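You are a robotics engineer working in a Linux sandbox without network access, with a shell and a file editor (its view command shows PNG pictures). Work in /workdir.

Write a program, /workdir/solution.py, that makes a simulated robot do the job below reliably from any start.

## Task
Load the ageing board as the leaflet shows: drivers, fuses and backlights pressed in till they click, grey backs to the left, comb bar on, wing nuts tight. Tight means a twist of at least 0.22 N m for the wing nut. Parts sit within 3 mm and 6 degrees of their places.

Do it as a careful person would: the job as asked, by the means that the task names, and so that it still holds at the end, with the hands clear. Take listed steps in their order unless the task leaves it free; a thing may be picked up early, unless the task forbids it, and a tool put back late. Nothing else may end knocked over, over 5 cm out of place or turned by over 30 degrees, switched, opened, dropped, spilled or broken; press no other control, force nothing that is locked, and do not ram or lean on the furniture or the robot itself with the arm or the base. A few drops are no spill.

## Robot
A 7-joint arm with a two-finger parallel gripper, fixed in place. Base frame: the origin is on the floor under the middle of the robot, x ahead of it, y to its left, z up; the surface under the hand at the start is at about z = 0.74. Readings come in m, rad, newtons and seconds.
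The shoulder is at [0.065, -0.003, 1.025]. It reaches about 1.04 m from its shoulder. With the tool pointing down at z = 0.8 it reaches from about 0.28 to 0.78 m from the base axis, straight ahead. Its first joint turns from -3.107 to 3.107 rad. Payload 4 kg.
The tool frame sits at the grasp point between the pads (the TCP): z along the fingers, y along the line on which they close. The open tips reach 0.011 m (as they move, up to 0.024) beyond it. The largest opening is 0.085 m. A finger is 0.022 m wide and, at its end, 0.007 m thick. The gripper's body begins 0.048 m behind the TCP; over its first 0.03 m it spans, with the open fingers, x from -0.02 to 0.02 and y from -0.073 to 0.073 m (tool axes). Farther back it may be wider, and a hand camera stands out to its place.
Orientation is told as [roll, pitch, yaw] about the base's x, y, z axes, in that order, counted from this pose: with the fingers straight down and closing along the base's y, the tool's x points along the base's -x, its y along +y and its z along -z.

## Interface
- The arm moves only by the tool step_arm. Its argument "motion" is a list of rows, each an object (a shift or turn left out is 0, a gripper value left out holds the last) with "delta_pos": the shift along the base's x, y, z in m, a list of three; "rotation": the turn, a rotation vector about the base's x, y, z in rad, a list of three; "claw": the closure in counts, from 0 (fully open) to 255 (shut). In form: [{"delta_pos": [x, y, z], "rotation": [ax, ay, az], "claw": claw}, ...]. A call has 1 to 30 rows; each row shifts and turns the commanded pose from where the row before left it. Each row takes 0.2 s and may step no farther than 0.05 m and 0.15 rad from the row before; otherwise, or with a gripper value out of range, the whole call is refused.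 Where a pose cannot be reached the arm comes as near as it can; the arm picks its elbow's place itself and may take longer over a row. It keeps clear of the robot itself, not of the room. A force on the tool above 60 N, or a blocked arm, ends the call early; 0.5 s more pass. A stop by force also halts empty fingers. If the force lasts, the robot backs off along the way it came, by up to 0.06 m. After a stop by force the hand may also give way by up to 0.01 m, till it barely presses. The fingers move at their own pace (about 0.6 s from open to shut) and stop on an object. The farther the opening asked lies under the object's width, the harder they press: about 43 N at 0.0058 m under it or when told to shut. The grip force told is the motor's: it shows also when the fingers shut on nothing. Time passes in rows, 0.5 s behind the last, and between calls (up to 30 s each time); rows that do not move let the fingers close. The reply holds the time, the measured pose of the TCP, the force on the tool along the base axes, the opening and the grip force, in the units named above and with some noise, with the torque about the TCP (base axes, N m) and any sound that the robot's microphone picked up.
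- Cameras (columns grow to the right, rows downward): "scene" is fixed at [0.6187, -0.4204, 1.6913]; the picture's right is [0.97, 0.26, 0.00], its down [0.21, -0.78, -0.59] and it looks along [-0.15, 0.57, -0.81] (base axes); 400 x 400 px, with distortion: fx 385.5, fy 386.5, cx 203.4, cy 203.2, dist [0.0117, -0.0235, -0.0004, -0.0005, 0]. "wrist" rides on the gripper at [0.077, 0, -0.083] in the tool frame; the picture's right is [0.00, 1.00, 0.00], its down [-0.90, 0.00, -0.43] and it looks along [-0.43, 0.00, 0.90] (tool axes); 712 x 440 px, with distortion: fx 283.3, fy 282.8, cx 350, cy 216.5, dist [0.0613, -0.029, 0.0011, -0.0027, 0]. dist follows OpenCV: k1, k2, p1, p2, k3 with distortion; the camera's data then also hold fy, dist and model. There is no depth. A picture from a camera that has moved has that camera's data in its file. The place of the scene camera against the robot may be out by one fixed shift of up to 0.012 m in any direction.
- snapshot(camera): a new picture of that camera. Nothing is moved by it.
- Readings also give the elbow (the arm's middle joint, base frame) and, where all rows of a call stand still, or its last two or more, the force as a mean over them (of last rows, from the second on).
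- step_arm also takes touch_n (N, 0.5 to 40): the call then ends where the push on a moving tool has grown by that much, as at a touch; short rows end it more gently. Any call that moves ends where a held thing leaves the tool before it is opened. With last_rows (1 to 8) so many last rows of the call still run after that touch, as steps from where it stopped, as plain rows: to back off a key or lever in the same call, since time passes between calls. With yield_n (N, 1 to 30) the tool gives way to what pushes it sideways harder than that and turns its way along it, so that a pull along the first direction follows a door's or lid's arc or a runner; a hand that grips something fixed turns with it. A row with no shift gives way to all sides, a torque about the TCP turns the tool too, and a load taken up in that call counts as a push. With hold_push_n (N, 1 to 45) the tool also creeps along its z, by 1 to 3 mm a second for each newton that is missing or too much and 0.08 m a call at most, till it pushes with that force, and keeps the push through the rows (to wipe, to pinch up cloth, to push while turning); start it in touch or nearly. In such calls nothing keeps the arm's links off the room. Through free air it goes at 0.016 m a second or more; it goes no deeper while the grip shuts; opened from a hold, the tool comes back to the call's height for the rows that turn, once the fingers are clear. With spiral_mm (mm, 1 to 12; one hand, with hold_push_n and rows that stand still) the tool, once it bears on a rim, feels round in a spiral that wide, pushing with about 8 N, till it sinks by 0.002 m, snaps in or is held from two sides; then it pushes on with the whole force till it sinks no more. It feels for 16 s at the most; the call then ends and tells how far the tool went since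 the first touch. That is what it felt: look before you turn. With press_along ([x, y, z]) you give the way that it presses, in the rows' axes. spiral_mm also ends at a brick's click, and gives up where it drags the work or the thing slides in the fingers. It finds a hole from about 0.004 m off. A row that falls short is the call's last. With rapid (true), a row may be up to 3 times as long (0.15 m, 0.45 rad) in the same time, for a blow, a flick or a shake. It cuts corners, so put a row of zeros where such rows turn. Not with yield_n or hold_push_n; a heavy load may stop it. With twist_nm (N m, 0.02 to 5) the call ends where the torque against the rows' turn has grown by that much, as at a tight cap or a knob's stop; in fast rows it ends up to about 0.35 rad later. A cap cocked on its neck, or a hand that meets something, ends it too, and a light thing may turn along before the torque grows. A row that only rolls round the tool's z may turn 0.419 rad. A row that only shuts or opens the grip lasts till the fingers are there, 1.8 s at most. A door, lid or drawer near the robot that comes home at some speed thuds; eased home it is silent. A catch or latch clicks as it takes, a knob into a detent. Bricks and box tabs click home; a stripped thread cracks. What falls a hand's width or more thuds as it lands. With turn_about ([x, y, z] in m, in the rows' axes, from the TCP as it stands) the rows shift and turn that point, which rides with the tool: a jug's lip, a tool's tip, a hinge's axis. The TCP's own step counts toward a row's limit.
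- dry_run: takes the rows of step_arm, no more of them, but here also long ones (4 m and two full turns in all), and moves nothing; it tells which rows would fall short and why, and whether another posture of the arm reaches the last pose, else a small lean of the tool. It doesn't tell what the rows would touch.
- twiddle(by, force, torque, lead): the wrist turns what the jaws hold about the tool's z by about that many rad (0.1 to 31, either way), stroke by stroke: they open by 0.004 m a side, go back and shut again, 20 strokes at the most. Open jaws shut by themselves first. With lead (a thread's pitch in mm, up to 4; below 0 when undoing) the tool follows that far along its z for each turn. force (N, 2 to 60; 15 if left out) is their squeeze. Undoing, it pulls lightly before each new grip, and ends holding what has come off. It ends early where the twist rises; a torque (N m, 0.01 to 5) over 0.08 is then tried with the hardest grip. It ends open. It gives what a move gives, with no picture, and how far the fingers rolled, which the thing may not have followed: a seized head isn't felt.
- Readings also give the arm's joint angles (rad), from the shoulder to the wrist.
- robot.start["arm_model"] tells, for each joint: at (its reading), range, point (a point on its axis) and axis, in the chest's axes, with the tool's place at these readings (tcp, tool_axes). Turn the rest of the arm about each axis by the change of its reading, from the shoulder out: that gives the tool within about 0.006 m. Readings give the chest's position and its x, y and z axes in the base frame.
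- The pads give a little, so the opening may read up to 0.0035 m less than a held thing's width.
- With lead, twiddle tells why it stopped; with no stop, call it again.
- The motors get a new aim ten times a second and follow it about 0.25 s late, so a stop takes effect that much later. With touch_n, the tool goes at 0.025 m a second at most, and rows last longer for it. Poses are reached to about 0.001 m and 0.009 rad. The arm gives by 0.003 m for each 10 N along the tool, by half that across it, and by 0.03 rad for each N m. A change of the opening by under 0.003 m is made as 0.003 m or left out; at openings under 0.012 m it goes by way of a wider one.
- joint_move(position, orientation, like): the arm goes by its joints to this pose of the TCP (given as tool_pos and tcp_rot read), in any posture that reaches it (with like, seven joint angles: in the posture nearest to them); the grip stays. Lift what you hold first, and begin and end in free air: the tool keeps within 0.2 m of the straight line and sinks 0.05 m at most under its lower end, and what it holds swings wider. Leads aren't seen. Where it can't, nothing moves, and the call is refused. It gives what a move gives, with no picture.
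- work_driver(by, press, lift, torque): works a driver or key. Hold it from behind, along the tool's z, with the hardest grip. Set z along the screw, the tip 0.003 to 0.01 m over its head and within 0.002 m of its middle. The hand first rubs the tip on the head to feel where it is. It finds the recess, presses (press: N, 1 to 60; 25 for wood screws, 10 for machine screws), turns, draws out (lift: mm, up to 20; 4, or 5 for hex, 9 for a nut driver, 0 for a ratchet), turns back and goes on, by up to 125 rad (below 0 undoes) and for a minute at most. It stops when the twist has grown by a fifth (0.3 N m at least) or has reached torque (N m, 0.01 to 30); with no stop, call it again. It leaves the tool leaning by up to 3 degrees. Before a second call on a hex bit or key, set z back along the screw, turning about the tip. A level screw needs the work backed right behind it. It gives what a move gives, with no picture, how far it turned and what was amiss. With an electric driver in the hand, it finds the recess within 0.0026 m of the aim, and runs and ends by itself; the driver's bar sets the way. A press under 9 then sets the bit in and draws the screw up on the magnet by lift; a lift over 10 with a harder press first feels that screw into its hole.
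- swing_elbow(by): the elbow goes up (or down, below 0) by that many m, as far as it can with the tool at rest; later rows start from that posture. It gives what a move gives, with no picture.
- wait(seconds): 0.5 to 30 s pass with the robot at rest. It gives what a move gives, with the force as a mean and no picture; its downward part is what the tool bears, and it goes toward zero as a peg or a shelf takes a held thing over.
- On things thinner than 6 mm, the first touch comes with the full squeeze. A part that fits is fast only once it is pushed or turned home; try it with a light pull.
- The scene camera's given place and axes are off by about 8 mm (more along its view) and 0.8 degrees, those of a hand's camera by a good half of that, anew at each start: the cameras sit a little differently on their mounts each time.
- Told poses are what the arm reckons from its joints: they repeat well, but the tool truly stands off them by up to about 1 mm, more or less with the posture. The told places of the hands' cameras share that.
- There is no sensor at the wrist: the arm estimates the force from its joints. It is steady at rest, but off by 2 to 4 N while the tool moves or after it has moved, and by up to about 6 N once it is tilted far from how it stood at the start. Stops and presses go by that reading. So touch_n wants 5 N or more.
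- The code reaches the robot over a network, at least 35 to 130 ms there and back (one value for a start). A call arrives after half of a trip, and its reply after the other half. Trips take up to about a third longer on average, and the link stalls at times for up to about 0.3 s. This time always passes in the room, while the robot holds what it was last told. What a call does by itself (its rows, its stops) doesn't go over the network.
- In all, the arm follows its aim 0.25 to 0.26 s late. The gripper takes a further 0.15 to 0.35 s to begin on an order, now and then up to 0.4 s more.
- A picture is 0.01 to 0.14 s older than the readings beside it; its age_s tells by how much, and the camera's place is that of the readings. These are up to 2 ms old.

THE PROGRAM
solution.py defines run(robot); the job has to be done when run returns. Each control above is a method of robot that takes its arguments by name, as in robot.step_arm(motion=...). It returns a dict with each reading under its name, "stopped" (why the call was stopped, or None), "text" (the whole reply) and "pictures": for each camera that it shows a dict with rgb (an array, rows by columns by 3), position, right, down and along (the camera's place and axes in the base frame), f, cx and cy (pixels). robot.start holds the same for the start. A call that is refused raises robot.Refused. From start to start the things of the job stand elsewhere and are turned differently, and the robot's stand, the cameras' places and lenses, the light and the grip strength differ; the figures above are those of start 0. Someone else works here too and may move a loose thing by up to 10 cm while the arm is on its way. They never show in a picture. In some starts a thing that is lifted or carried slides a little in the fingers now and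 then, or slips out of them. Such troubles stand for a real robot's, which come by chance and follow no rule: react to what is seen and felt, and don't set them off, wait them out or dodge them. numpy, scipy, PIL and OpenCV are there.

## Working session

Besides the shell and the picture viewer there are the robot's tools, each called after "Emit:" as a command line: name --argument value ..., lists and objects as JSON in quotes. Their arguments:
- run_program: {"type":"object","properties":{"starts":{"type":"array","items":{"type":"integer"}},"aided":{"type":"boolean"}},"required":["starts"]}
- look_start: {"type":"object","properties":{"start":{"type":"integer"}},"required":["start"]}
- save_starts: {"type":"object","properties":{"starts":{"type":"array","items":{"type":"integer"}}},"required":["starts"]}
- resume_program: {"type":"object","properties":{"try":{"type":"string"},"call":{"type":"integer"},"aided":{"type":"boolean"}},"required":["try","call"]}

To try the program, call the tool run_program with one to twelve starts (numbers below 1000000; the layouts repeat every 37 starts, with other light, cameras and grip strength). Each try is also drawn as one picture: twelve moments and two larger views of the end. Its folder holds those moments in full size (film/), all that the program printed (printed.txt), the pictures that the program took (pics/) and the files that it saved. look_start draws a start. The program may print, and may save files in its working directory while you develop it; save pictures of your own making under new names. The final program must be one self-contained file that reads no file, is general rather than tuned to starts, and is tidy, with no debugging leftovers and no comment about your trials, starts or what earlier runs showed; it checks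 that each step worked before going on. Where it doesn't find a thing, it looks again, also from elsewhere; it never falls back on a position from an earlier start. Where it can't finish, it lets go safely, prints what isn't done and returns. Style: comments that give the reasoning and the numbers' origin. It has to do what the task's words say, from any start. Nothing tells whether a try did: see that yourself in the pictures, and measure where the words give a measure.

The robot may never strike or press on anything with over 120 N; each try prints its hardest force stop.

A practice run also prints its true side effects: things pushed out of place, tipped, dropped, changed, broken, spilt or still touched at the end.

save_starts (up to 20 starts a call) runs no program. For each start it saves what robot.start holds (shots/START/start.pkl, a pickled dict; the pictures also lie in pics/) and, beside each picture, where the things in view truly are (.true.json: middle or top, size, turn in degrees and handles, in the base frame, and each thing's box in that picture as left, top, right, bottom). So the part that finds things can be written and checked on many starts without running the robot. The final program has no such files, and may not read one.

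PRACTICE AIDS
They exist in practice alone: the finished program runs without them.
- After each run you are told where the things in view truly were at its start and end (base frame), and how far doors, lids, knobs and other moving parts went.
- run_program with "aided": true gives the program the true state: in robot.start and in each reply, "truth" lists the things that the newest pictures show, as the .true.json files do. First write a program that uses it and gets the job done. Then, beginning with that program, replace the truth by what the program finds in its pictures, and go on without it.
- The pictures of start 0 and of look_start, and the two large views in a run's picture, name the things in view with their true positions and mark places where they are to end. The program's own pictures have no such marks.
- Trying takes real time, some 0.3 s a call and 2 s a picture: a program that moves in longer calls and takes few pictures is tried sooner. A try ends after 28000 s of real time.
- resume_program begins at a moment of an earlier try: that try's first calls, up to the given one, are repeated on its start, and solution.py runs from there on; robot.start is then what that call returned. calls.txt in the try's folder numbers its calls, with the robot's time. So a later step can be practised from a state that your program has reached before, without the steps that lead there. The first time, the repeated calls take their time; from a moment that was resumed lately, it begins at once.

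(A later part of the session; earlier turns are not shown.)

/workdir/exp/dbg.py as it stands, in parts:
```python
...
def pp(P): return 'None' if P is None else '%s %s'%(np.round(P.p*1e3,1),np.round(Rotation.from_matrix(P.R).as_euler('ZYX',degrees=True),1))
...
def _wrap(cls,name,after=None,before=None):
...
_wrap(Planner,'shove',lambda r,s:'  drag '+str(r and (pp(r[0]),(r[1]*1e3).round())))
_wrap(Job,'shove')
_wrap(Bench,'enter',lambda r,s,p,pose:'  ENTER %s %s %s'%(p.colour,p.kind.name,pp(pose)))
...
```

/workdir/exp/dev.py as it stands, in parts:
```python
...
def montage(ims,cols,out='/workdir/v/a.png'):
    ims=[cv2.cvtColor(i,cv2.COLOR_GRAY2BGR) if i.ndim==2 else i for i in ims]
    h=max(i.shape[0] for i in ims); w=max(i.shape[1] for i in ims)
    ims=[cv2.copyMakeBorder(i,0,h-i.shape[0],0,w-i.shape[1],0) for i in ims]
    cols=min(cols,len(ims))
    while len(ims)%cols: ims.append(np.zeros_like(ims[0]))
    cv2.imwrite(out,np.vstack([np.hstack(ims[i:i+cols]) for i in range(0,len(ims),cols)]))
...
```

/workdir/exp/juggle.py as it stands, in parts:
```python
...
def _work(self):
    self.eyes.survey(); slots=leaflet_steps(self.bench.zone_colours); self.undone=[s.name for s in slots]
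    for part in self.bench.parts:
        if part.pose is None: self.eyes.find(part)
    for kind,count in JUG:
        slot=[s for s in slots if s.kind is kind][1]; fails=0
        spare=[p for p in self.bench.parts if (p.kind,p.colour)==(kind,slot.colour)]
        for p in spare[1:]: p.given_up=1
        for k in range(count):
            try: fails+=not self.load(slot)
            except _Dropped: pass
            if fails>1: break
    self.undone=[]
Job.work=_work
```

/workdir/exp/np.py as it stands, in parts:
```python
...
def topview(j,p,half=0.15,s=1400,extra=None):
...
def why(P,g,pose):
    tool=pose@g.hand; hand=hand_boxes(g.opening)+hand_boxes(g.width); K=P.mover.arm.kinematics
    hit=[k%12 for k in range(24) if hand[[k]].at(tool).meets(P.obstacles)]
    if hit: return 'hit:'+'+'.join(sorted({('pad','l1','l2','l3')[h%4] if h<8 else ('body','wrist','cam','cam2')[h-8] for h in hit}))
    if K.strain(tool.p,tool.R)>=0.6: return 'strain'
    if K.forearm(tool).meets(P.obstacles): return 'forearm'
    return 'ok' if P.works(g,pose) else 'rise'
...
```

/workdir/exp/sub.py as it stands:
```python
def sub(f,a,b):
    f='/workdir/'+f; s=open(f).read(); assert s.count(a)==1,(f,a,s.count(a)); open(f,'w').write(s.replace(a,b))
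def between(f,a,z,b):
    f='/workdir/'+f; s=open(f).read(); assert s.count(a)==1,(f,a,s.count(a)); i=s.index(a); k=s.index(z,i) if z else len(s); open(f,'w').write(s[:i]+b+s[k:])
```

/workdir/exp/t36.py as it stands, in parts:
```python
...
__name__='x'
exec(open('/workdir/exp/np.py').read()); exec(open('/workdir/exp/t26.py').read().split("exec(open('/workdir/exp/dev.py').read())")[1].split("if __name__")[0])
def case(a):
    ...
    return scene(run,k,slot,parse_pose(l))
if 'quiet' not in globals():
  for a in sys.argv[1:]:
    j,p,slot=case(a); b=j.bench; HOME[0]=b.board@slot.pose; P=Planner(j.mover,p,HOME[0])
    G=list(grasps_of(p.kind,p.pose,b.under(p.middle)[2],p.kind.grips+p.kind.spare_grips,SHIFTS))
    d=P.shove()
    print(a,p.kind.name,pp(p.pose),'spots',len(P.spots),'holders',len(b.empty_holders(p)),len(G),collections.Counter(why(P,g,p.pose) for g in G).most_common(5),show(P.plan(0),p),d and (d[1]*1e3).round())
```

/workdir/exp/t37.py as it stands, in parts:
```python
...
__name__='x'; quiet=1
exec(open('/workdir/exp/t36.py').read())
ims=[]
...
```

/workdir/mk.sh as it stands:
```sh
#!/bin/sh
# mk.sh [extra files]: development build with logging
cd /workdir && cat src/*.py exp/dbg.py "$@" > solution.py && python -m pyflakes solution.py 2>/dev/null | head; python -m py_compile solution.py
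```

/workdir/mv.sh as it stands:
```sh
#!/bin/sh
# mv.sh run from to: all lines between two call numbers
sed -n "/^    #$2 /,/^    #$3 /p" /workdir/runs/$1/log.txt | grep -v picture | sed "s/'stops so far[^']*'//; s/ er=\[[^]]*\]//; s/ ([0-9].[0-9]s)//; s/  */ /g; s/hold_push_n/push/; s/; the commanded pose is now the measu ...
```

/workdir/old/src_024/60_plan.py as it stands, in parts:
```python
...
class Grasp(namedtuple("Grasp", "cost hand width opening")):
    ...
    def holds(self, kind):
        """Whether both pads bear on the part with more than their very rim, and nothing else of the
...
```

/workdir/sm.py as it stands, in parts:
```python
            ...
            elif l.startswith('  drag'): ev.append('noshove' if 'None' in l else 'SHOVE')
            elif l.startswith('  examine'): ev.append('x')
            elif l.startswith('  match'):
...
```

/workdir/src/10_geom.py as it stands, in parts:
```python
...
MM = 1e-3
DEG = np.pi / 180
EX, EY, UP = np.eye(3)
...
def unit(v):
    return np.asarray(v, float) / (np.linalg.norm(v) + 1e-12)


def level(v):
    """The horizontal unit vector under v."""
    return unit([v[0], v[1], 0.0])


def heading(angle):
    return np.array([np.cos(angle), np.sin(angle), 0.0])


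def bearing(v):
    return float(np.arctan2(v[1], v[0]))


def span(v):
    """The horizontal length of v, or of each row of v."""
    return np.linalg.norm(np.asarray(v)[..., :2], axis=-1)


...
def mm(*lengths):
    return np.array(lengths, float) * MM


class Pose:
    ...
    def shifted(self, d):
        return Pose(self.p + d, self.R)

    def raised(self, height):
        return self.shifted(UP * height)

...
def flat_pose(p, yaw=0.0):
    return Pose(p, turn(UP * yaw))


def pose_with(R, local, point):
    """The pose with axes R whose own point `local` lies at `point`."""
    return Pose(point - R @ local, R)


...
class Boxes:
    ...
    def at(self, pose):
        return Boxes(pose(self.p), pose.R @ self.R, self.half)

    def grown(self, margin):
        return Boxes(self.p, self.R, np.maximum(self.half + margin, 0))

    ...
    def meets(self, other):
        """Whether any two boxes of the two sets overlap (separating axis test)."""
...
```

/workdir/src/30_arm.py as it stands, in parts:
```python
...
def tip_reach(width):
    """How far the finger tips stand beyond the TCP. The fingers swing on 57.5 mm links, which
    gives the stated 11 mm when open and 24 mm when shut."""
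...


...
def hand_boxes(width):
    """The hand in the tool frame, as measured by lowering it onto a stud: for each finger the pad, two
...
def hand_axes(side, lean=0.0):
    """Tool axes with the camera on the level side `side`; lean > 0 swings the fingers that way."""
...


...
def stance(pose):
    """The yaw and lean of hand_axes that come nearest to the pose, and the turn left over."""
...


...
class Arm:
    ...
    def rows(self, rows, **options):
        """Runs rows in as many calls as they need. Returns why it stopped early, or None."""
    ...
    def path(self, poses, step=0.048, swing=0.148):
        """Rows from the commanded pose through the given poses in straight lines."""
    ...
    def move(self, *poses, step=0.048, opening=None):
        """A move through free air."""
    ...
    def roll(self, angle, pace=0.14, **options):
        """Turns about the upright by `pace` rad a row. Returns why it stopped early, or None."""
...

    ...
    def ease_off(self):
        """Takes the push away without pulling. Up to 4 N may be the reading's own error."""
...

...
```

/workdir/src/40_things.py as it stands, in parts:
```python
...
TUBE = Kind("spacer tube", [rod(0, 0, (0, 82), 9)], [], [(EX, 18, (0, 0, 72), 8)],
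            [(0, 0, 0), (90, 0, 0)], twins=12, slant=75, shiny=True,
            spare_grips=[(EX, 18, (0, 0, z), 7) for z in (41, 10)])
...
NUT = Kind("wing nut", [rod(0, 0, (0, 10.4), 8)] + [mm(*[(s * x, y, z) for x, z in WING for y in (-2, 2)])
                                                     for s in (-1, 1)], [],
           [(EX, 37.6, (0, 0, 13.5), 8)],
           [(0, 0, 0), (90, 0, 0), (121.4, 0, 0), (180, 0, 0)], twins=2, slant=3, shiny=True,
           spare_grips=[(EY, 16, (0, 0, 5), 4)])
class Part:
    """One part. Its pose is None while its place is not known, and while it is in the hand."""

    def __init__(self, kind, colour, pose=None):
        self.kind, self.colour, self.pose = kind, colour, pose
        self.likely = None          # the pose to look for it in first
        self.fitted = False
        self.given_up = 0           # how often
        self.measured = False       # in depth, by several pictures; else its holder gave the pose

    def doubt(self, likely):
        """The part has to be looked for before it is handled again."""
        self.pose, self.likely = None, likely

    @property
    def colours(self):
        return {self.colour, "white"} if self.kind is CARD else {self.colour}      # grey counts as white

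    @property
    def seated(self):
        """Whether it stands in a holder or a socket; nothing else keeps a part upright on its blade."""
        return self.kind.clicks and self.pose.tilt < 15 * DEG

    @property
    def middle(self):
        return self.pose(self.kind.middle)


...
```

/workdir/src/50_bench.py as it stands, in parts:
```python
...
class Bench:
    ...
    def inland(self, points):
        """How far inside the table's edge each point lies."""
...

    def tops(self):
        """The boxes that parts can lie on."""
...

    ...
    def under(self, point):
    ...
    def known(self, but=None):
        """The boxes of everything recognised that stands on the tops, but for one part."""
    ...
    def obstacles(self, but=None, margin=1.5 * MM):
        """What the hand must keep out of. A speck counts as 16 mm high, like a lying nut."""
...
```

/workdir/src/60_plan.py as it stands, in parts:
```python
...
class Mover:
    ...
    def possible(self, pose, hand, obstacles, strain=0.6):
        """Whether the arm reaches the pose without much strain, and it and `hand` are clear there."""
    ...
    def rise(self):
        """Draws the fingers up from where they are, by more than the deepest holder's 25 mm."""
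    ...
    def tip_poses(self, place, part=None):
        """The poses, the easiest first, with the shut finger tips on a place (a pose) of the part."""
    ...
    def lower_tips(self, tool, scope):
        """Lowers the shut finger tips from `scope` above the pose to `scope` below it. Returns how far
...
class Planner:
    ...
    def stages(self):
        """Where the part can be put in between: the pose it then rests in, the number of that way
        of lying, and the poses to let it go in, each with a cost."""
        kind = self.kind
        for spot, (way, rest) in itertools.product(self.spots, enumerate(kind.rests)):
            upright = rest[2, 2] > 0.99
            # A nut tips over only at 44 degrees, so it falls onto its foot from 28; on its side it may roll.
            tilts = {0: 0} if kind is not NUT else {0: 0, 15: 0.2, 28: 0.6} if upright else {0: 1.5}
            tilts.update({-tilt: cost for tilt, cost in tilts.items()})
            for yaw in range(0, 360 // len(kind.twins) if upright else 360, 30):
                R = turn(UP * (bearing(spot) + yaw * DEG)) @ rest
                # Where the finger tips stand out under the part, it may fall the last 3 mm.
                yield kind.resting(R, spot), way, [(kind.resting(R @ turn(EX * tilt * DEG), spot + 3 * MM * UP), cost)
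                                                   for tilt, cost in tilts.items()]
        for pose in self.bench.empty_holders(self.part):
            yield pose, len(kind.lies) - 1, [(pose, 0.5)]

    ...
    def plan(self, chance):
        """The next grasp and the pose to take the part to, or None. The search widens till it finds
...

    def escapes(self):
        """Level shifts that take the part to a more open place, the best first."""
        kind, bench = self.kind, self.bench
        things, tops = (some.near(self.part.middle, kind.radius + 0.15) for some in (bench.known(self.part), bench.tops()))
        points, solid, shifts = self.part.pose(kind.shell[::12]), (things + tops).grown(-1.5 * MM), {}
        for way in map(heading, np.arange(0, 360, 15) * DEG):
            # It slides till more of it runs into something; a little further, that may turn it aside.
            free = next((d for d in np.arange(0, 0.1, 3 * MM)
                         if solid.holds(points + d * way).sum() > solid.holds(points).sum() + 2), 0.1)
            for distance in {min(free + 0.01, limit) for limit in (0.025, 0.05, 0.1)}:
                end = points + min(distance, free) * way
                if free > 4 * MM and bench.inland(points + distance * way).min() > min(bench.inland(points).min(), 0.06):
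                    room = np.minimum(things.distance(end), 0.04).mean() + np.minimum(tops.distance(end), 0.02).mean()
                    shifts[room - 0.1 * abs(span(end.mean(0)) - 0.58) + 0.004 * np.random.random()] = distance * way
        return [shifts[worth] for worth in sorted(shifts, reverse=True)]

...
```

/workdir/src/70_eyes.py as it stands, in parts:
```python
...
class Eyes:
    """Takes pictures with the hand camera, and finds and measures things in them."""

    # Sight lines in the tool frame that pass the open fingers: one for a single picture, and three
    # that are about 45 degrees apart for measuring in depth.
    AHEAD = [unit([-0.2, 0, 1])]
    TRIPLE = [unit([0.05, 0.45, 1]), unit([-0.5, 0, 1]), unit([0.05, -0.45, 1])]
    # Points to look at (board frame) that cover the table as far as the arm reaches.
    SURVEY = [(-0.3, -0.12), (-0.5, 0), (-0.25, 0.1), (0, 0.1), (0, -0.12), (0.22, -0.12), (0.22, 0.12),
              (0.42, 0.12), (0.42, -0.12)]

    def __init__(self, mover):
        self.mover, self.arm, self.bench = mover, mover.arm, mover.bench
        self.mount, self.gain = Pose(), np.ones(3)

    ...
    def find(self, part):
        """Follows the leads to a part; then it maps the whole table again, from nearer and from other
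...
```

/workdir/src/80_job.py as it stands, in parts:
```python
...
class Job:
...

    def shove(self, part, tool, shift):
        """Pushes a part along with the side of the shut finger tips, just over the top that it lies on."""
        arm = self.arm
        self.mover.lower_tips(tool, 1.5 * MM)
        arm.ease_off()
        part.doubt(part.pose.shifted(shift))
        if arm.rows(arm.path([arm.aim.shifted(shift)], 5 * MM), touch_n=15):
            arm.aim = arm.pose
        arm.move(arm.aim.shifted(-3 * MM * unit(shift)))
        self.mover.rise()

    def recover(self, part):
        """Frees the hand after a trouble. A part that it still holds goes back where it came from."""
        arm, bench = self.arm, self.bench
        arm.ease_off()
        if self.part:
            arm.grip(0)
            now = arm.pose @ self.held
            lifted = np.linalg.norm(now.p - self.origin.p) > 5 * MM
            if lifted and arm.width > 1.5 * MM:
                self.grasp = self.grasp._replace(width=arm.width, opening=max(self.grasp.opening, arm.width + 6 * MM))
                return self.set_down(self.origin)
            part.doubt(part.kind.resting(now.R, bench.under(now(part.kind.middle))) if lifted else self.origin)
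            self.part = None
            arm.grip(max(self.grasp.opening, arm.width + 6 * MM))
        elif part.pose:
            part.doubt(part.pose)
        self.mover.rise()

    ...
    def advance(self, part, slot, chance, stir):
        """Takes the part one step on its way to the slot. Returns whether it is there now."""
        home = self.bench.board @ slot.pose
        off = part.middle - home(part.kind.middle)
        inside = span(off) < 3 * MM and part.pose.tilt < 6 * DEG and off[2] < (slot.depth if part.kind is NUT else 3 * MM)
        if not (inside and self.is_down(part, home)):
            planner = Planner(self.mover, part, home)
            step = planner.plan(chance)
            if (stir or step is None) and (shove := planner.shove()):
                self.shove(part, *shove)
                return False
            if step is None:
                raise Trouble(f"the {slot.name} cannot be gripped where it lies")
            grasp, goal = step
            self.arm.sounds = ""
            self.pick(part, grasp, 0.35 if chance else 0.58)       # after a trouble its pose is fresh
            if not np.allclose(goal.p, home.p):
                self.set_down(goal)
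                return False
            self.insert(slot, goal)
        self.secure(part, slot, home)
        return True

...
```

View /workdir/v/a.png

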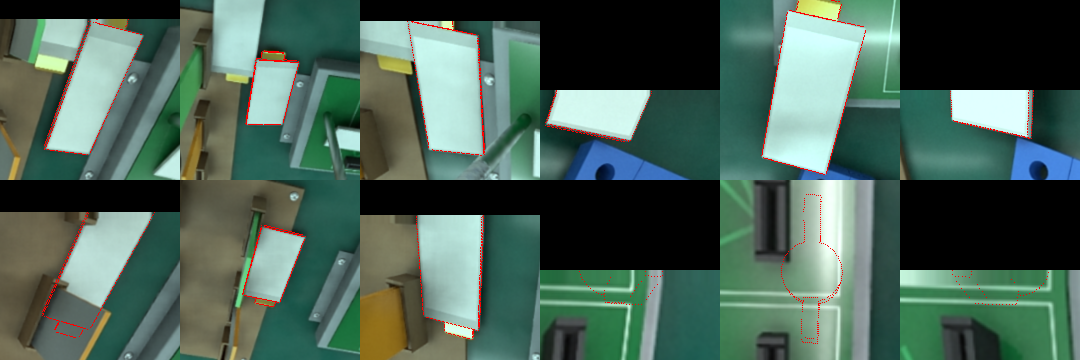

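```bash
cd /workdir && cat > /tmp/e.py <<'E'
exec(open('/workdir/exp/sub.py').read())
P='src/60_plan.py'
sub('src/70_eyes.py','''    # that are about 45 degrees apart for measuring in depth.''','''    # that are 35 to 45 degrees apart for measuring in depth.''')
sub('src/70_eyes.py','[unit([0.05, 0.45, 1]), unit([-0.5, 0, 1]), unit([0.05, -0.45, 1])]','[unit([-0.1, 0.45, 1]), unit([-0.6, 0, 1]), unit([-0.1, -0.45, 1])]')
sub('src/40_things.py','''        self.given_up = 0           # how often
''','''        self.given_up = 0           # how often
        self.pushed_at = []         # where it lay each time it was pushed
''')
sub('src/40_things.py','''    @property
    def colours(self):''','''    def pushes_near(self, point):
        return sum(np.exp(-span(point - other) / 0.012) for other in self.pushed_at)

    @property
    def colours(self):''')
sub(P,'''            # A nut tips over only at 44 degrees, so it falls onto its foot from 28; on its side it may roll.
            tilts = {0: 0} if kind is not NUT else {0: 0, 15: 0.2, 28: 0.6} if upright else {0: 1.5}
''','''            if kind is NUT and abs(rest[2, 2]) < 0.1:       # on its side it would roll
                continue
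            # A nut tips over only at 44 degrees, so it falls onto its foot from 28.
            tilts = {0: 0} if kind is not NUT else {0: 0, 15: 0.2, 28: 0.6} if upright else {0: 1}
''')
between(P,'    def escapes(self):',None,'''    # Where a part cannot be gripped, it is pushed with the shut finger tips. Such a push is given as the
    # tool's pose at its start and a shift.

    def topple(self):
        """A nut on its side rolls till one wing touches the table, too low for a pad. A stroke down
        on the other wing, beyond the hub, tips it onto both."""
        pose = self.part.pose
        if (self.kind is NUT and abs(pose.z[2]) < 0.35 and 0.1 < abs(pose.x[2]) < 0.6
                and self.part.pushes_near(self.part.middle) < 1.2):
            wing = pose(mm(18 * np.sign(pose.x[2]), 0, 24))
            shift = 4 * MM * level(pose.z) + UP * (pose(NUT.corners)[:, 2].min() + MM - wing[2])
            for tool in self.mover.tip_poses(flat_pose(wing, bearing(pose.z)).shifted(shift + 7 * MM * UP), self.part):
                return tool.shifted(-shift), shift
        return None

    def openness(self, point):
        """The share of a set of hand poses round the part's width at the point that are clear."""
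        width = min(2 * self.kind.radius, 0.04) + 6 * MM
        hand, near = hand_boxes(width), self.obstacles.near(point, 0.25)
        tools = [pose_with(hand_axes(heading(yaw * DEG), lean * DEG), UP * tip_reach(width), point + height * MM * UP)
                 for yaw in range(0, 360, 45) for lean, height in ((0, 1.5), (45, 10))]
        return np.mean([self.mover.possible(tool, hand, near) for tool in tools])

    def escapes(self):
        """Level shifts, the best first, that take the part to where the hand has more room, or at least
        towards the open table; but not back to where it has been pushed from."""
        kind, bench, middle = self.kind, self.bench, self.part.middle
        solid = (bench.known(self.part) + bench.tops()).near(middle, kind.radius + 0.15).grown(-1.5 * MM)
        points, shifts = self.part.pose(kind.shell[::12]), {}
        for way in map(heading, np.arange(0, 360, 15) * DEG):
            # It slides till more of it runs into something; a little further, that may turn it aside.
            free = next((d for d in np.arange(0, 0.12, 3 * MM)
                         if solid.holds(points + d * way).sum() > solid.holds(points).sum() + 2), 0.12)
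            for distance in {min(free + 0.01, limit) for limit in (0.02, 0.04, 0.07, 0.12)}:
                end = bench.under(middle + min(distance, free) * way)
                if free > 4 * MM and bench.inland(points + distance * way).min() > min(bench.inland(points).min(), 0.05):
                    shifts[self.openness(end) - 3 * min((span(end - spot) for spot in self.spots), default=0)
                           - 0.3 * self.part.pushes_near(end) + 0.05 * np.random.random()] = distance * way
        return [shifts[worth] for worth in sorted(shifts, reverse=True)]

    def shove(self):
        """A level push that takes the part clear, or None. One through its middle turns it least."""
        kind, pose, hand = self.kind, self.part.pose, hand_boxes(MM)
        if self.part.seated or kind is TUBE and pose.tilt < 15 * DEG:
            return None
        body, zs, escapes = kind.boxes.at(pose).grown(2 * MM), pose(kind.corners)[:, 2], self.escapes()
        heights = [z for z in zs.min() + mm(1, 5, 12, 26) if z < zs.max() - 1.5 * MM]
        tries = sorted(itertools.product(range(len(escapes)), (0, 0.4, -0.4)), key=lambda t: t[0] + 15 * abs(t[1]))
        for (k, aside), lean, z, yaw in itertools.product(tries, (0, 10, 25, -25, 45), heights, (0, 90, 180, 270)):
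            shift, way = escapes[k], unit(escapes[k])
            tips = np.append(self.part.middle[:2], z + 11 * MM * abs(np.sin(lean * DEG)))
            tool = pose_with(hand_axes(heading(bearing(way) + yaw * DEG), lean * DEG), UP * tip_reach(0),
                             tips + aside * kind.radius * np.cross(UP, way))
            back = bisect.bisect(range(250), False, key=lambda n: not hand.at(tool.shifted(-n * MM * way)).meets(body))
            tool = tool.shifted(-back * MM * way)
            if back and all(self.mover.possible(tool.shifted(some).raised(2 * MM), hand, self.obstacles)
                            for some in np.linspace(0, shift, 10)):
                return tool, shift
        return None
''')
J='src/80_job.py'
between(J,'    def shove(self','    def recover','''    def shove(self, part, tool, shift):
        """Pushes a part with the shut finger tips. They feel for the top that it lies on, to stay just over it."""
        arm = self.arm
        part.pushed_at.append(part.middle)
        self.mover.lower_tips(tool, 1.5 * MM)
        arm.ease_off()
        part.doubt(part.pose.shifted(shift * [1, 1, 0]))
        if arm.rows(arm.path([arm.aim.shifted(shift)], 5 * MM), touch_n=15):
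            arm.aim = arm.pose
        arm.move(arm.aim.shifted(-3 * MM * unit(shift)))
        self.mover.rise()

''')
sub(J,'''            step = planner.plan(chance)
            if (stir or step is None) and (shove := planner.shove()):
                self.shove(part, *shove)
                return False
''','''            push = planner.topple() or stir and planner.shove()
            step = None if push else planner.plan(chance)
            if step is None and (push := push or planner.shove()):
                self.shove(part, *push)
                return False
''')
sub('exp/dbg.py',"_wrap(Job,'shove')","_wrap(Job,'shove'); _wrap(Planner,'topple',lambda r,s:'  topple '+str((pp(r[0]),(r[1]*1e3).round())) if r else '    #no')")
sub('sm.py',"            elif l.startswith('  examine')","            elif l.startswith('  topple'): ev.append('TOPPLE')\n            elif l.startswith('  examine')")
sub('exp/np.py',"""    hit=[k%12 for k in range(24) if""","""    hit=[k%13 for k in range(26) if""")
sub('exp/np.py',"('body','wrist'","('knuckle','body','wrist'")
sub('exp/t36.py',"    d=P.shove()\n","    t=time.time(); d=P.topple() or P.shove(); t=time.time()-t\n")
sub('exp/t36.py',"d and (d[1]*1e3).round())","d and ((d[1]*1e3).round(),round(stance(d[0])[1]/DEG)),'%.0fs'%t)\n    im=topview(j,p,0.15,1100,d and p.kind.boxes.at(p.pose.shifted(d[1]))+hand_boxes(MM)[[0,4,9]].at(d[0])); cv2.putText(im,a,(5,20),0,0.5,(0,0,255),1); ims.append(im)\n  montage(ims,4)")
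sub('exp/t36.py',"if 'quiet' not in globals():\n","if 'quiet' not in globals():\n  ims=[]\n")
E
python /tmp/e.py; python exp/t36.py 029s4:1676 029s4:2015 029s4:2228 029s15:1960 029s4:1570 029s15:1200 029s4:420 029s4:800 | cut -c1-260
```

```text
029s4:1676 backlight [269.  443.3 746. ] [-44.5   0.  -90. ] spots 7 holders 2 356 [('hit:body+knuckle+l1+l2+l3+pad', 245), ('hit:body+knuckle+l1+l2+l3+pad+wrist', 81), ('hit:body+knuckle+l2+l3+pad', 6), ('hit:body+knuckle+l2+l3', 4), ('hit:body+l1+l2+l3+pad',
029s4:2015 backlight [266.9 453.1 746. ] [-46.3   0.  -90. ] spots 7 holders 2 356 [('hit:body+knuckle+l1+l2+l3+pad', 135), ('hit:body+cam+knuckle+l1+l2+l3+pad', 106), ('hit:body+cam+knuckle+l1+l2+l3+pad+wrist', 43), ('hit:body+knuckle+l1+l2+l3+pad+wrist', 40)
029s4:2228 backlight [293.  431.1 742.9] [113.3  -6.  -88. ] spots 7 holders 6 2293 [('hit:l1+l2+pad', 600), ('hit:body+knuckle+l3+pad', 161), ('hit:body+knuckle+l1+l2+l3+pad+wrist', 148), ('hit:l1+l2+l3+pad', 141), ('hit:body+knuckle+l1+l2+l3+pad', 133)] None
029s15:1960 backlight [567.7 392.2 740.4] [-133.8   -1.1   84.3] spots 7 holders 2 1706 [('hit:l1+l2+pad', 892), ('hit:l1+l2+l3+pad', 172), ('hit:body+knuckle+l1+l2+pad', 132), ('hit:body+knuckle+l1+l2+l3+pad+wrist', 122), ('hit:body+l1+l2+pad', 98)] None (arr
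029s4:1570 fuse [530.2 399.4 752.9] [ 170.7    2.  -120.8] spots 7 holders 1 554 [('hit:body+knuckle+l1+l2+l3+pad+wrist', 151), ('hit:body+cam+cam2+knuckle+l1+l2+l3+pad+wrist', 141), ('hit:l1+l2+pad', 55), ('hit:l1+l2+l3+pad', 51), ('hit:cam+l1+l2+l3+pad', 41)
029s15:1200 wing nut [767.3 141.9 751.4] [46.  17.5 90.4] spots 7 holders 0 640 [('hit:body+knuckle+l1+pad', 137), ('hit:body+knuckle+l1+l2+pad', 69), ('hit:cam+l1+pad', 50), ('hit:body+knuckle+pad', 44), ('hit:body+knuckle', 41)] None (array([  3.,  -3., -12.
029s4:420 wing nut [456.5 179.5 748.1] [-167.2   17.9   89.8] spots 7 holders 0 686 [('hit:l1+l2+pad', 325), ('hit:l1+pad', 222), ('hit:cam+l1+l2+pad', 44), ('hit:l1+l2+l3+pad+wrist', 30), ('hit:body+knuckle+l1+l2+l3+pad+wrist', 17)] None (array([ -5., -19.,  
029s4:800 wing nut [506.5 138.7 747.7] [-36.7 -17.  -90.5] spots 7 holders 0 649 [('hit:l1+l2+pad', 219), ('hit:cam+l1+l2+pad', 126), ('hit:l1+l2+l3+pad+wrist', 44), ('hit:l1+pad', 43), ('hit:cam+l1+l2+l3+pad+wrist', 28)] None (array([  2.,   3., -12.]), 45) 0
```

View /workdir/v/a.png

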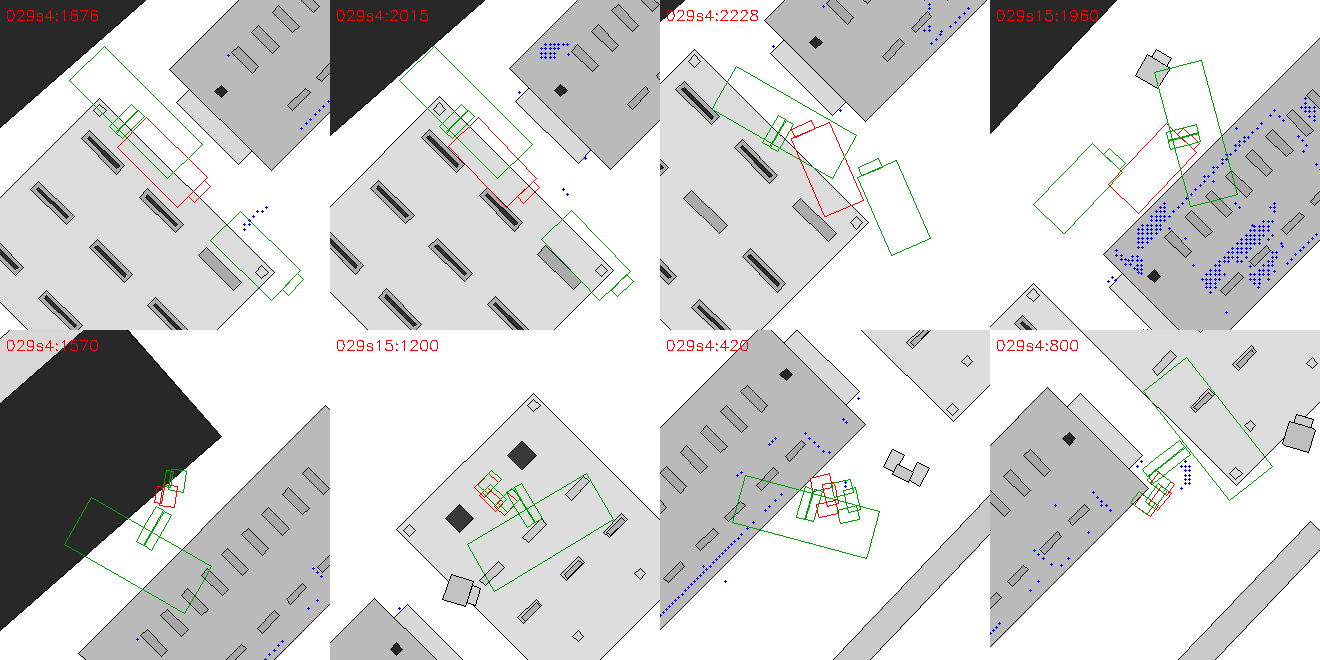

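```bash
cd /workdir && for r in 029_start12 029_start15; do n=$(grep "passed its limit" runs/$r/log.txt | head -1 | sed 's/ *#\([0-9]*\).*/\1/'); ./mv.sh $r $((n-3)) $((n+1)) 210; echo; done; ./mv.sh 029_start15 1541 1546 150
```

```text
 refit #1611 fuse share 0.72 moved [-0.4 0.1 -0.1] rot [-0. -0. -0.1] TRUTH purple fu d=[0.7 0.4 0.2] tilt 87/90 yaw 123.0
 #1612 4 t=3054 p=[368.3 415.3 789.2] e=[-0. -0.3 -0. ] F=[-0.84 0.19 0.67] w=29.7 
 #1613 8{'touch_n': 7} t=3057 p=[368. 415.7 763.2] e=[-0.3 0.2 2.1] F=[-1.7 -1.4 3.2] w=29.7 
 #1614 2 t=3058 p=[370.4 417.1 768.5] e=[2.1 1.6 7.4] F=[-1.28 -1.56 6.57] w=0.0 ['stopped in row 1: the force on the tool passed its limit at 60 N (the readings are from after the stop)']
 !! Job.pick: Trouble('the fuse is not in the fingers as it should be')
PRINT At the fuse of the green zone: the fuse is not in the fingers as it should be.
 #1615 4 t=3060 p=[371.3 418.1 770.4] e=[2.5 2.1 7.2] F=[-0.25 -0.44 -1.85] w=0.0 

 refit #1318 fuse share 0.86 moved [-0.5 -0.2 0. ] rot [-0. -0. -0.2] TRUTH purple fu d=[ 1. -0.1 0.4] tilt 87/90 yaw 7.0
 #1319 4 t=2389 p=[513.9 304.1 811.1] e=[-0.1 0.1 0. ] F=[-1.77 0.5 -0.93] w=24.8 
 #1320 7{'touch_n': 7} t=2391 p=[514.2 304.4 785.3] e=[0.2 0.4 2.1] F=[-2.2 0.5 3. ] w=24.8 
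 #1321 2 t=2393 p=[515.5 304. 790.7] e=[ 1.5 -0. 7.5] F=[-2.25 -0.28 6.81] w=0.0 ['stopped in row 1: the force on the tool passed its limit at 63 N (the readings are from after the stop)']
 !! Job.pick: Trouble('the fuse is not in the fingers as it should be')
PRINT At the fuse of the green zone: the fuse is not in the fingers as it should be.
 #1322 4 t=2394 p=[515.5 303.9 790.7] e=[ 0.9 -0.5 5.3] F=[1.02 1.09 0.21] w=0.0 ['stopped in row 4: the held thing left the tool']

 refit #1541 fuse share 0.88 moved [ 0.5 -0.4 -0.1] rot [0. 0. 0.] TRUTH purple fu d=[0.2 0.4 0.2] tilt 87/85 yaw -172.0
 #1542 4 t=2820 p=[443.4 218.8 789.4] e=[-0. -0.3 -0.1] F=[-1.85 0.33 -0.19] w=28.9 
 #1543 8{'touch_n': 7} t=2822 p=[443.3 218.9 763.5] e=[-0.1 -0.2 2. ] F=[-2.6 -0.3 4.3] w=28.9 
 #1544 2 t=2824 p=[442.6 219. 764.1] e=[-0.8 -0.1 2.6] F=[-3.12 -0.18 5.63] w=19.2 
 #1545 6 t=2825 p=[443.5 218.9 796.3] e=[ 0.1 -0.2 -0.2] F=[-1.9 1.23 -1.41] w=19.2 
 !! Mover.go: Trouble('there is no clear way for the hand')
 !! Job.set_down: Trouble('there is no clear way for the hand')
PRINT At the fuse of the green zone: there is no clear way for the hand.
 #1546 2 t=2827 p=[443.5 218.9 796.4] e=[ 0.1 -0.1 -0. ] F=[-1.91 1.25 -1.59] w=19.2 
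```

```bash
cd /workdir && cat > /tmp/e.py <<'E'
exec(open('/workdir/exp/sub.py').read())
sub('exp/juggle.py','''            if fails>1: break
''','''            if fails>1: break
        for p in spare:
            if p.pose is None: self.eyes.find(p)
''')
E
python /tmp/e.py; echo "JUG=[(NUT,10)]" > exp/_j.py; ./mk.sh exp/_j.py exp/juggle.py
```

```text
(no output)
```

Emit:
run_program --starts '[4,13]'

```text
start 4: the program ran to its end; ended at 2143 s after 1146 calls; force stops 0; side effects: none; picture: runs/031_start4/film.png
truly, at the start (base frame, m): blue comb bar middle [0.362, 0.11, 0.747], turned 136.0 degrees; silver spacer tube middle [0.684, 0.168, 0.785], turned -45.0 degrees; silver spacer tube middle [0.74, 0.111, 0.785], turned -45.0 degrees; white plug-in backlight middle [0.211, 0.524, 0.786], turned -45.0 degrees; white plug-in backlight middle [0.22, 0.621, 0.786], turned -45.0 degrees; white plug-in backlight middle [0.206, 0.423, 0.786], turned -45.0 degrees; green plug-in backlight middle [0.114, 0.515, 0.786], turned -45.0 degrees; green plug-in backlight middle [0.312, 0.529, 0.786], turned -45.0 degrees; green plug-in backlight middle [0.165, 0.57, 0.786], turned -45.0 degrees; orange plug-in backlight middle [0.266, 0.575, 0.786], turned -45.0 degrees; orange plug-in backlight middle [0.259, 0.476, 0.786], turned -45.0 degrees; orange plug-in backlight middle [0.16, 0.469, 0.786], turned -45.0 degrees; green driver block middle [0.79, -0.014, 0.747], turned 101.0 degrees; orange driver block middle [0.833, 0.164, 0.747], turned 159.0 degrees; white driver block middle [0.569, 0.015, 0.75], turned -106.0 degrees; purple fuse middle [0.597, 0.102, 0.757], turned -45.0 degrees
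truly, at the end (base frame, m): blue comb bar middle [0.362, 0.109, 0.747], turned 136.0 degrees; silver spacer tube middle [0.684, 0.168, 0.785], turned -45.0 degrees; silver spacer tube middle [0.74, 0.111, 0.785], turned -45.0 degrees; white plug-in backlight middle [0.211, 0.524, 0.786], turned -45.0 degrees; white plug-in backlight middle [0.22, 0.621, 0.786], turned -45.0 degrees; white plug-in backlight middle [0.206, 0.423, 0.786], turned -45.0 degrees; green plug-in backlight middle [0.114, 0.515, 0.786], turned -45.0 degrees; green plug-in backlight middle [0.312, 0.529, 0.786], turned -45.0 degrees; green plug-in backlight middle [0.165, 0.57, 0.786], turned -45.0 degrees; orange plug-in backlight middle [0.266, 0.575, 0.786], turned -45.0 degrees; orange plug-in backlight middle [0.259, 0.476, 0.786], turned -45.0 degrees; orange plug-in backlight middle [0.16, 0.469, 0.786], turned -45.0 degrees; green driver block middle [0.79, -0.014, 0.747], turned 101.0 degrees; orange driver block middle [0.833, 0.164, 0.747], turned 159.0 degrees; white driver block middle [0.569, 0.015, 0.75], turned -106.0 degrees; wing nut middle [0.48, 0.118, 0.748], turned 61.0 degrees
The board is loaded.

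start 13: the program ran to its end; ended at 1382 s after 708 calls; force stops 0; side effects: none; picture: runs/031_start13/film.png
truly, at the start (base frame, m): blue comb bar middle [0.364, 0.253, 0.747], turned -35.0 degrees; silver spacer tube middle [0.754, 0.168, 0.785], turned -45.0 degrees; silver spacer tube middle [0.811, 0.111, 0.785], turned -45.0 degrees; white plug-in backlight middle [0.282, 0.524, 0.786], turned -45.0 degrees; white plug-in backlight middle [0.291, 0.621, 0.786], turned -45.0 degrees; white plug-in backlight middle [0.277, 0.423, 0.786], turned -45.0 degrees; green plug-in backlight middle [0.185, 0.515, 0.786], turned -45.0 degrees; green plug-in backlight middle [0.383, 0.529, 0.786], turned -45.0 degrees; green plug-in backlight middle [0.236, 0.57, 0.786], turned -45.0 degrees; orange plug-in backlight middle [0.337, 0.575, 0.786], turned -45.0 degrees; orange plug-in backlight middle [0.33, 0.476, 0.786], turned -45.0 degrees; orange plug-in backlight middle [0.231, 0.469, 0.786], turned -45.0 degrees; green driver block middle [0.724, 0.3, 0.747], turned -171.0 degrees; orange driver block middle [0.871, 0.3, 0.747], turned 145.0 degrees; white driver block middle [0.783, 0.145, 0.751], turned -180.0 degrees; purple fuse middle [0.668, 0.102, 0.757], turned -45.0 degrees
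truly, at the end (base frame, m): blue comb bar middle [0.364, 0.253, 0.747], turned -35.0 degrees; silver spacer tube middle [0.754, 0.168, 0.785], turned -45.0 degrees; silver spacer tube middle [0.811, 0.111, 0.785], turned -45.0 degrees; white plug-in backlight middle [0.277, 0.423, 0.786], turned -45.0 degrees; orange plug-in backlight middle [0.33, 0.476, 0.786], turned -45.0 degrees; orange plug-in backlight middle [0.231, 0.469, 0.786], turned -45.0 degrees; green driver block middle [0.724, 0.3, 0.747], turned -171.0 degrees; orange driver block middle [0.871, 0.3, 0.747], turned 145.0 degrees; white driver block middle [0.783, 0.145, 0.751], turned -180.0 degrees; purple fuse middle [0.668, 0.102, 0.757], turned -45.0 degrees; purple fuse middle [0.707, 0.063, 0.757], turned -45.0 degrees; purple fuse middle [0.746, 0.025, 0.757], turned -45.0 degrees; wing nut middle [0.787, 0.049, 0.751], turned 176.0 degrees; wing nut middle [0.837, 0.143, 0.75], turned 113.0 degrees
The board is loaded.
```

```bash
cd /workdir && ls && wc -l src/*.py && python sm.py 031
```

```text
__pycache__
dump.py
ev.sh
exp
lg.sh
mk.sh
mv.sh
old
pics
rs.sh
runs
shots
sm.py
solution.py
src
start0
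tr.sh
up.py
v
   189 src/10_geom.py
   188 src/20_fit.py
   259 src/30_arm.py
   185 src/40_things.py
   381 src/50_bench.py
   357 src/60_plan.py
   267 src/70_eyes.py
   365 src/80_job.py
  2191 total
## 031_start13 t 1382 unwinds 0 forcestops 0 
  right wing nut #204: x0.83 TOPPLE x0.86 NOPLAN SHOVE x0.85 NOPLAN SHOVE x0.79 TOPPLE x0.89 NOPLAN SHOVE x0.83 NOPLAN SHOVE x0.86 TOPPLE x0.82 TOPPLE x0.84 (w37 d3.7 0>0s) ...DROPj
  right wing nut #496: x0.77 NOPLAN SHOVE !there is no clear way for #506 x0.88 NOPLAN SHOVE !there is no clear way for #516 x0.88 NOPLAN SHOVE !there is no clear way for #525 x0.88 NOPLAN SHOVE !there is no clear way for #534 x0.87 NOPLAN SHOVE !there is no clear way for #543 x0.86 SHOVE ...FAILED
  right wing nut #608: x0.88 NOPLAN SHOVE !there is no clear way for #617 x0.89 NOPLAN SHOVE !there is no clear way for #626 x0.88 NOPLAN SHOVE !there is no clear way for #635 x0.88 NOPLAN SHOVE !there is no clear way for #644 x0.89 NOPLAN SHOVE !there is no clear way for #653 x0.88 SHOVE ...x0.80
## 031_start4 t 2143 unwinds 0 forcestops 0 
  right wing nut #129: x0.85 TOPPLE x0.87 TOPPLE x0.82 (w37 d3.7 0>0s) x0.86 TOPPLE x0.81 TOPPLE x0.86 (w37 d3.0 -5>-5s) !is not in the fingers as i#224 x0.82 (w38 d10.7 -0>-0H) DROPj 
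  right wing nut #420: x0.81 TOPPLE x0.83 TOPPLE x0.83 (w37 d3.7 -0>-0s) x0.86 TOPPLE x0.84 TOPPLE x0.85 (w37 d2.8 -5>-5s) !is not in the fingers as i#499 x0.82 (w38 d6.2 -0>-0s) x0.89 (w38 d4.3 60>-34s) slip#543 x0.91 (w38 d4.2 -40>54s) x0.79 (w38 d9.1 -0>-0H) ...DROPj
  right wing nut #593: x0.84 NOPLAN SHOVE x0.82 TOPPLE !there is no clear way for #622 x0.80 TOPPLE !there is no clear way for #632 x0.84 NOPLAN SHOVE x0.84 NOPLAN SHOVE x0.86 NOPLAN SHOVE x0.89 NOPLAN SHOVE x0.90 ...DROPj
  right wing nut #917: x0.88 NOPLAN SHOVE x0.84 (w38 d6.6 -0>-0H) DROPj 
  right wing nut #955: x0.88 NOPLAN SHOVE x0.84 (w38 d3.4 -40>54s) slip#983 x0.94 (w38 d5.4 -5>-5s) x0.88 (w38 d4.0 -40>53s) x0.82 (w38 d10.7 0>-0H) DROPj 
```

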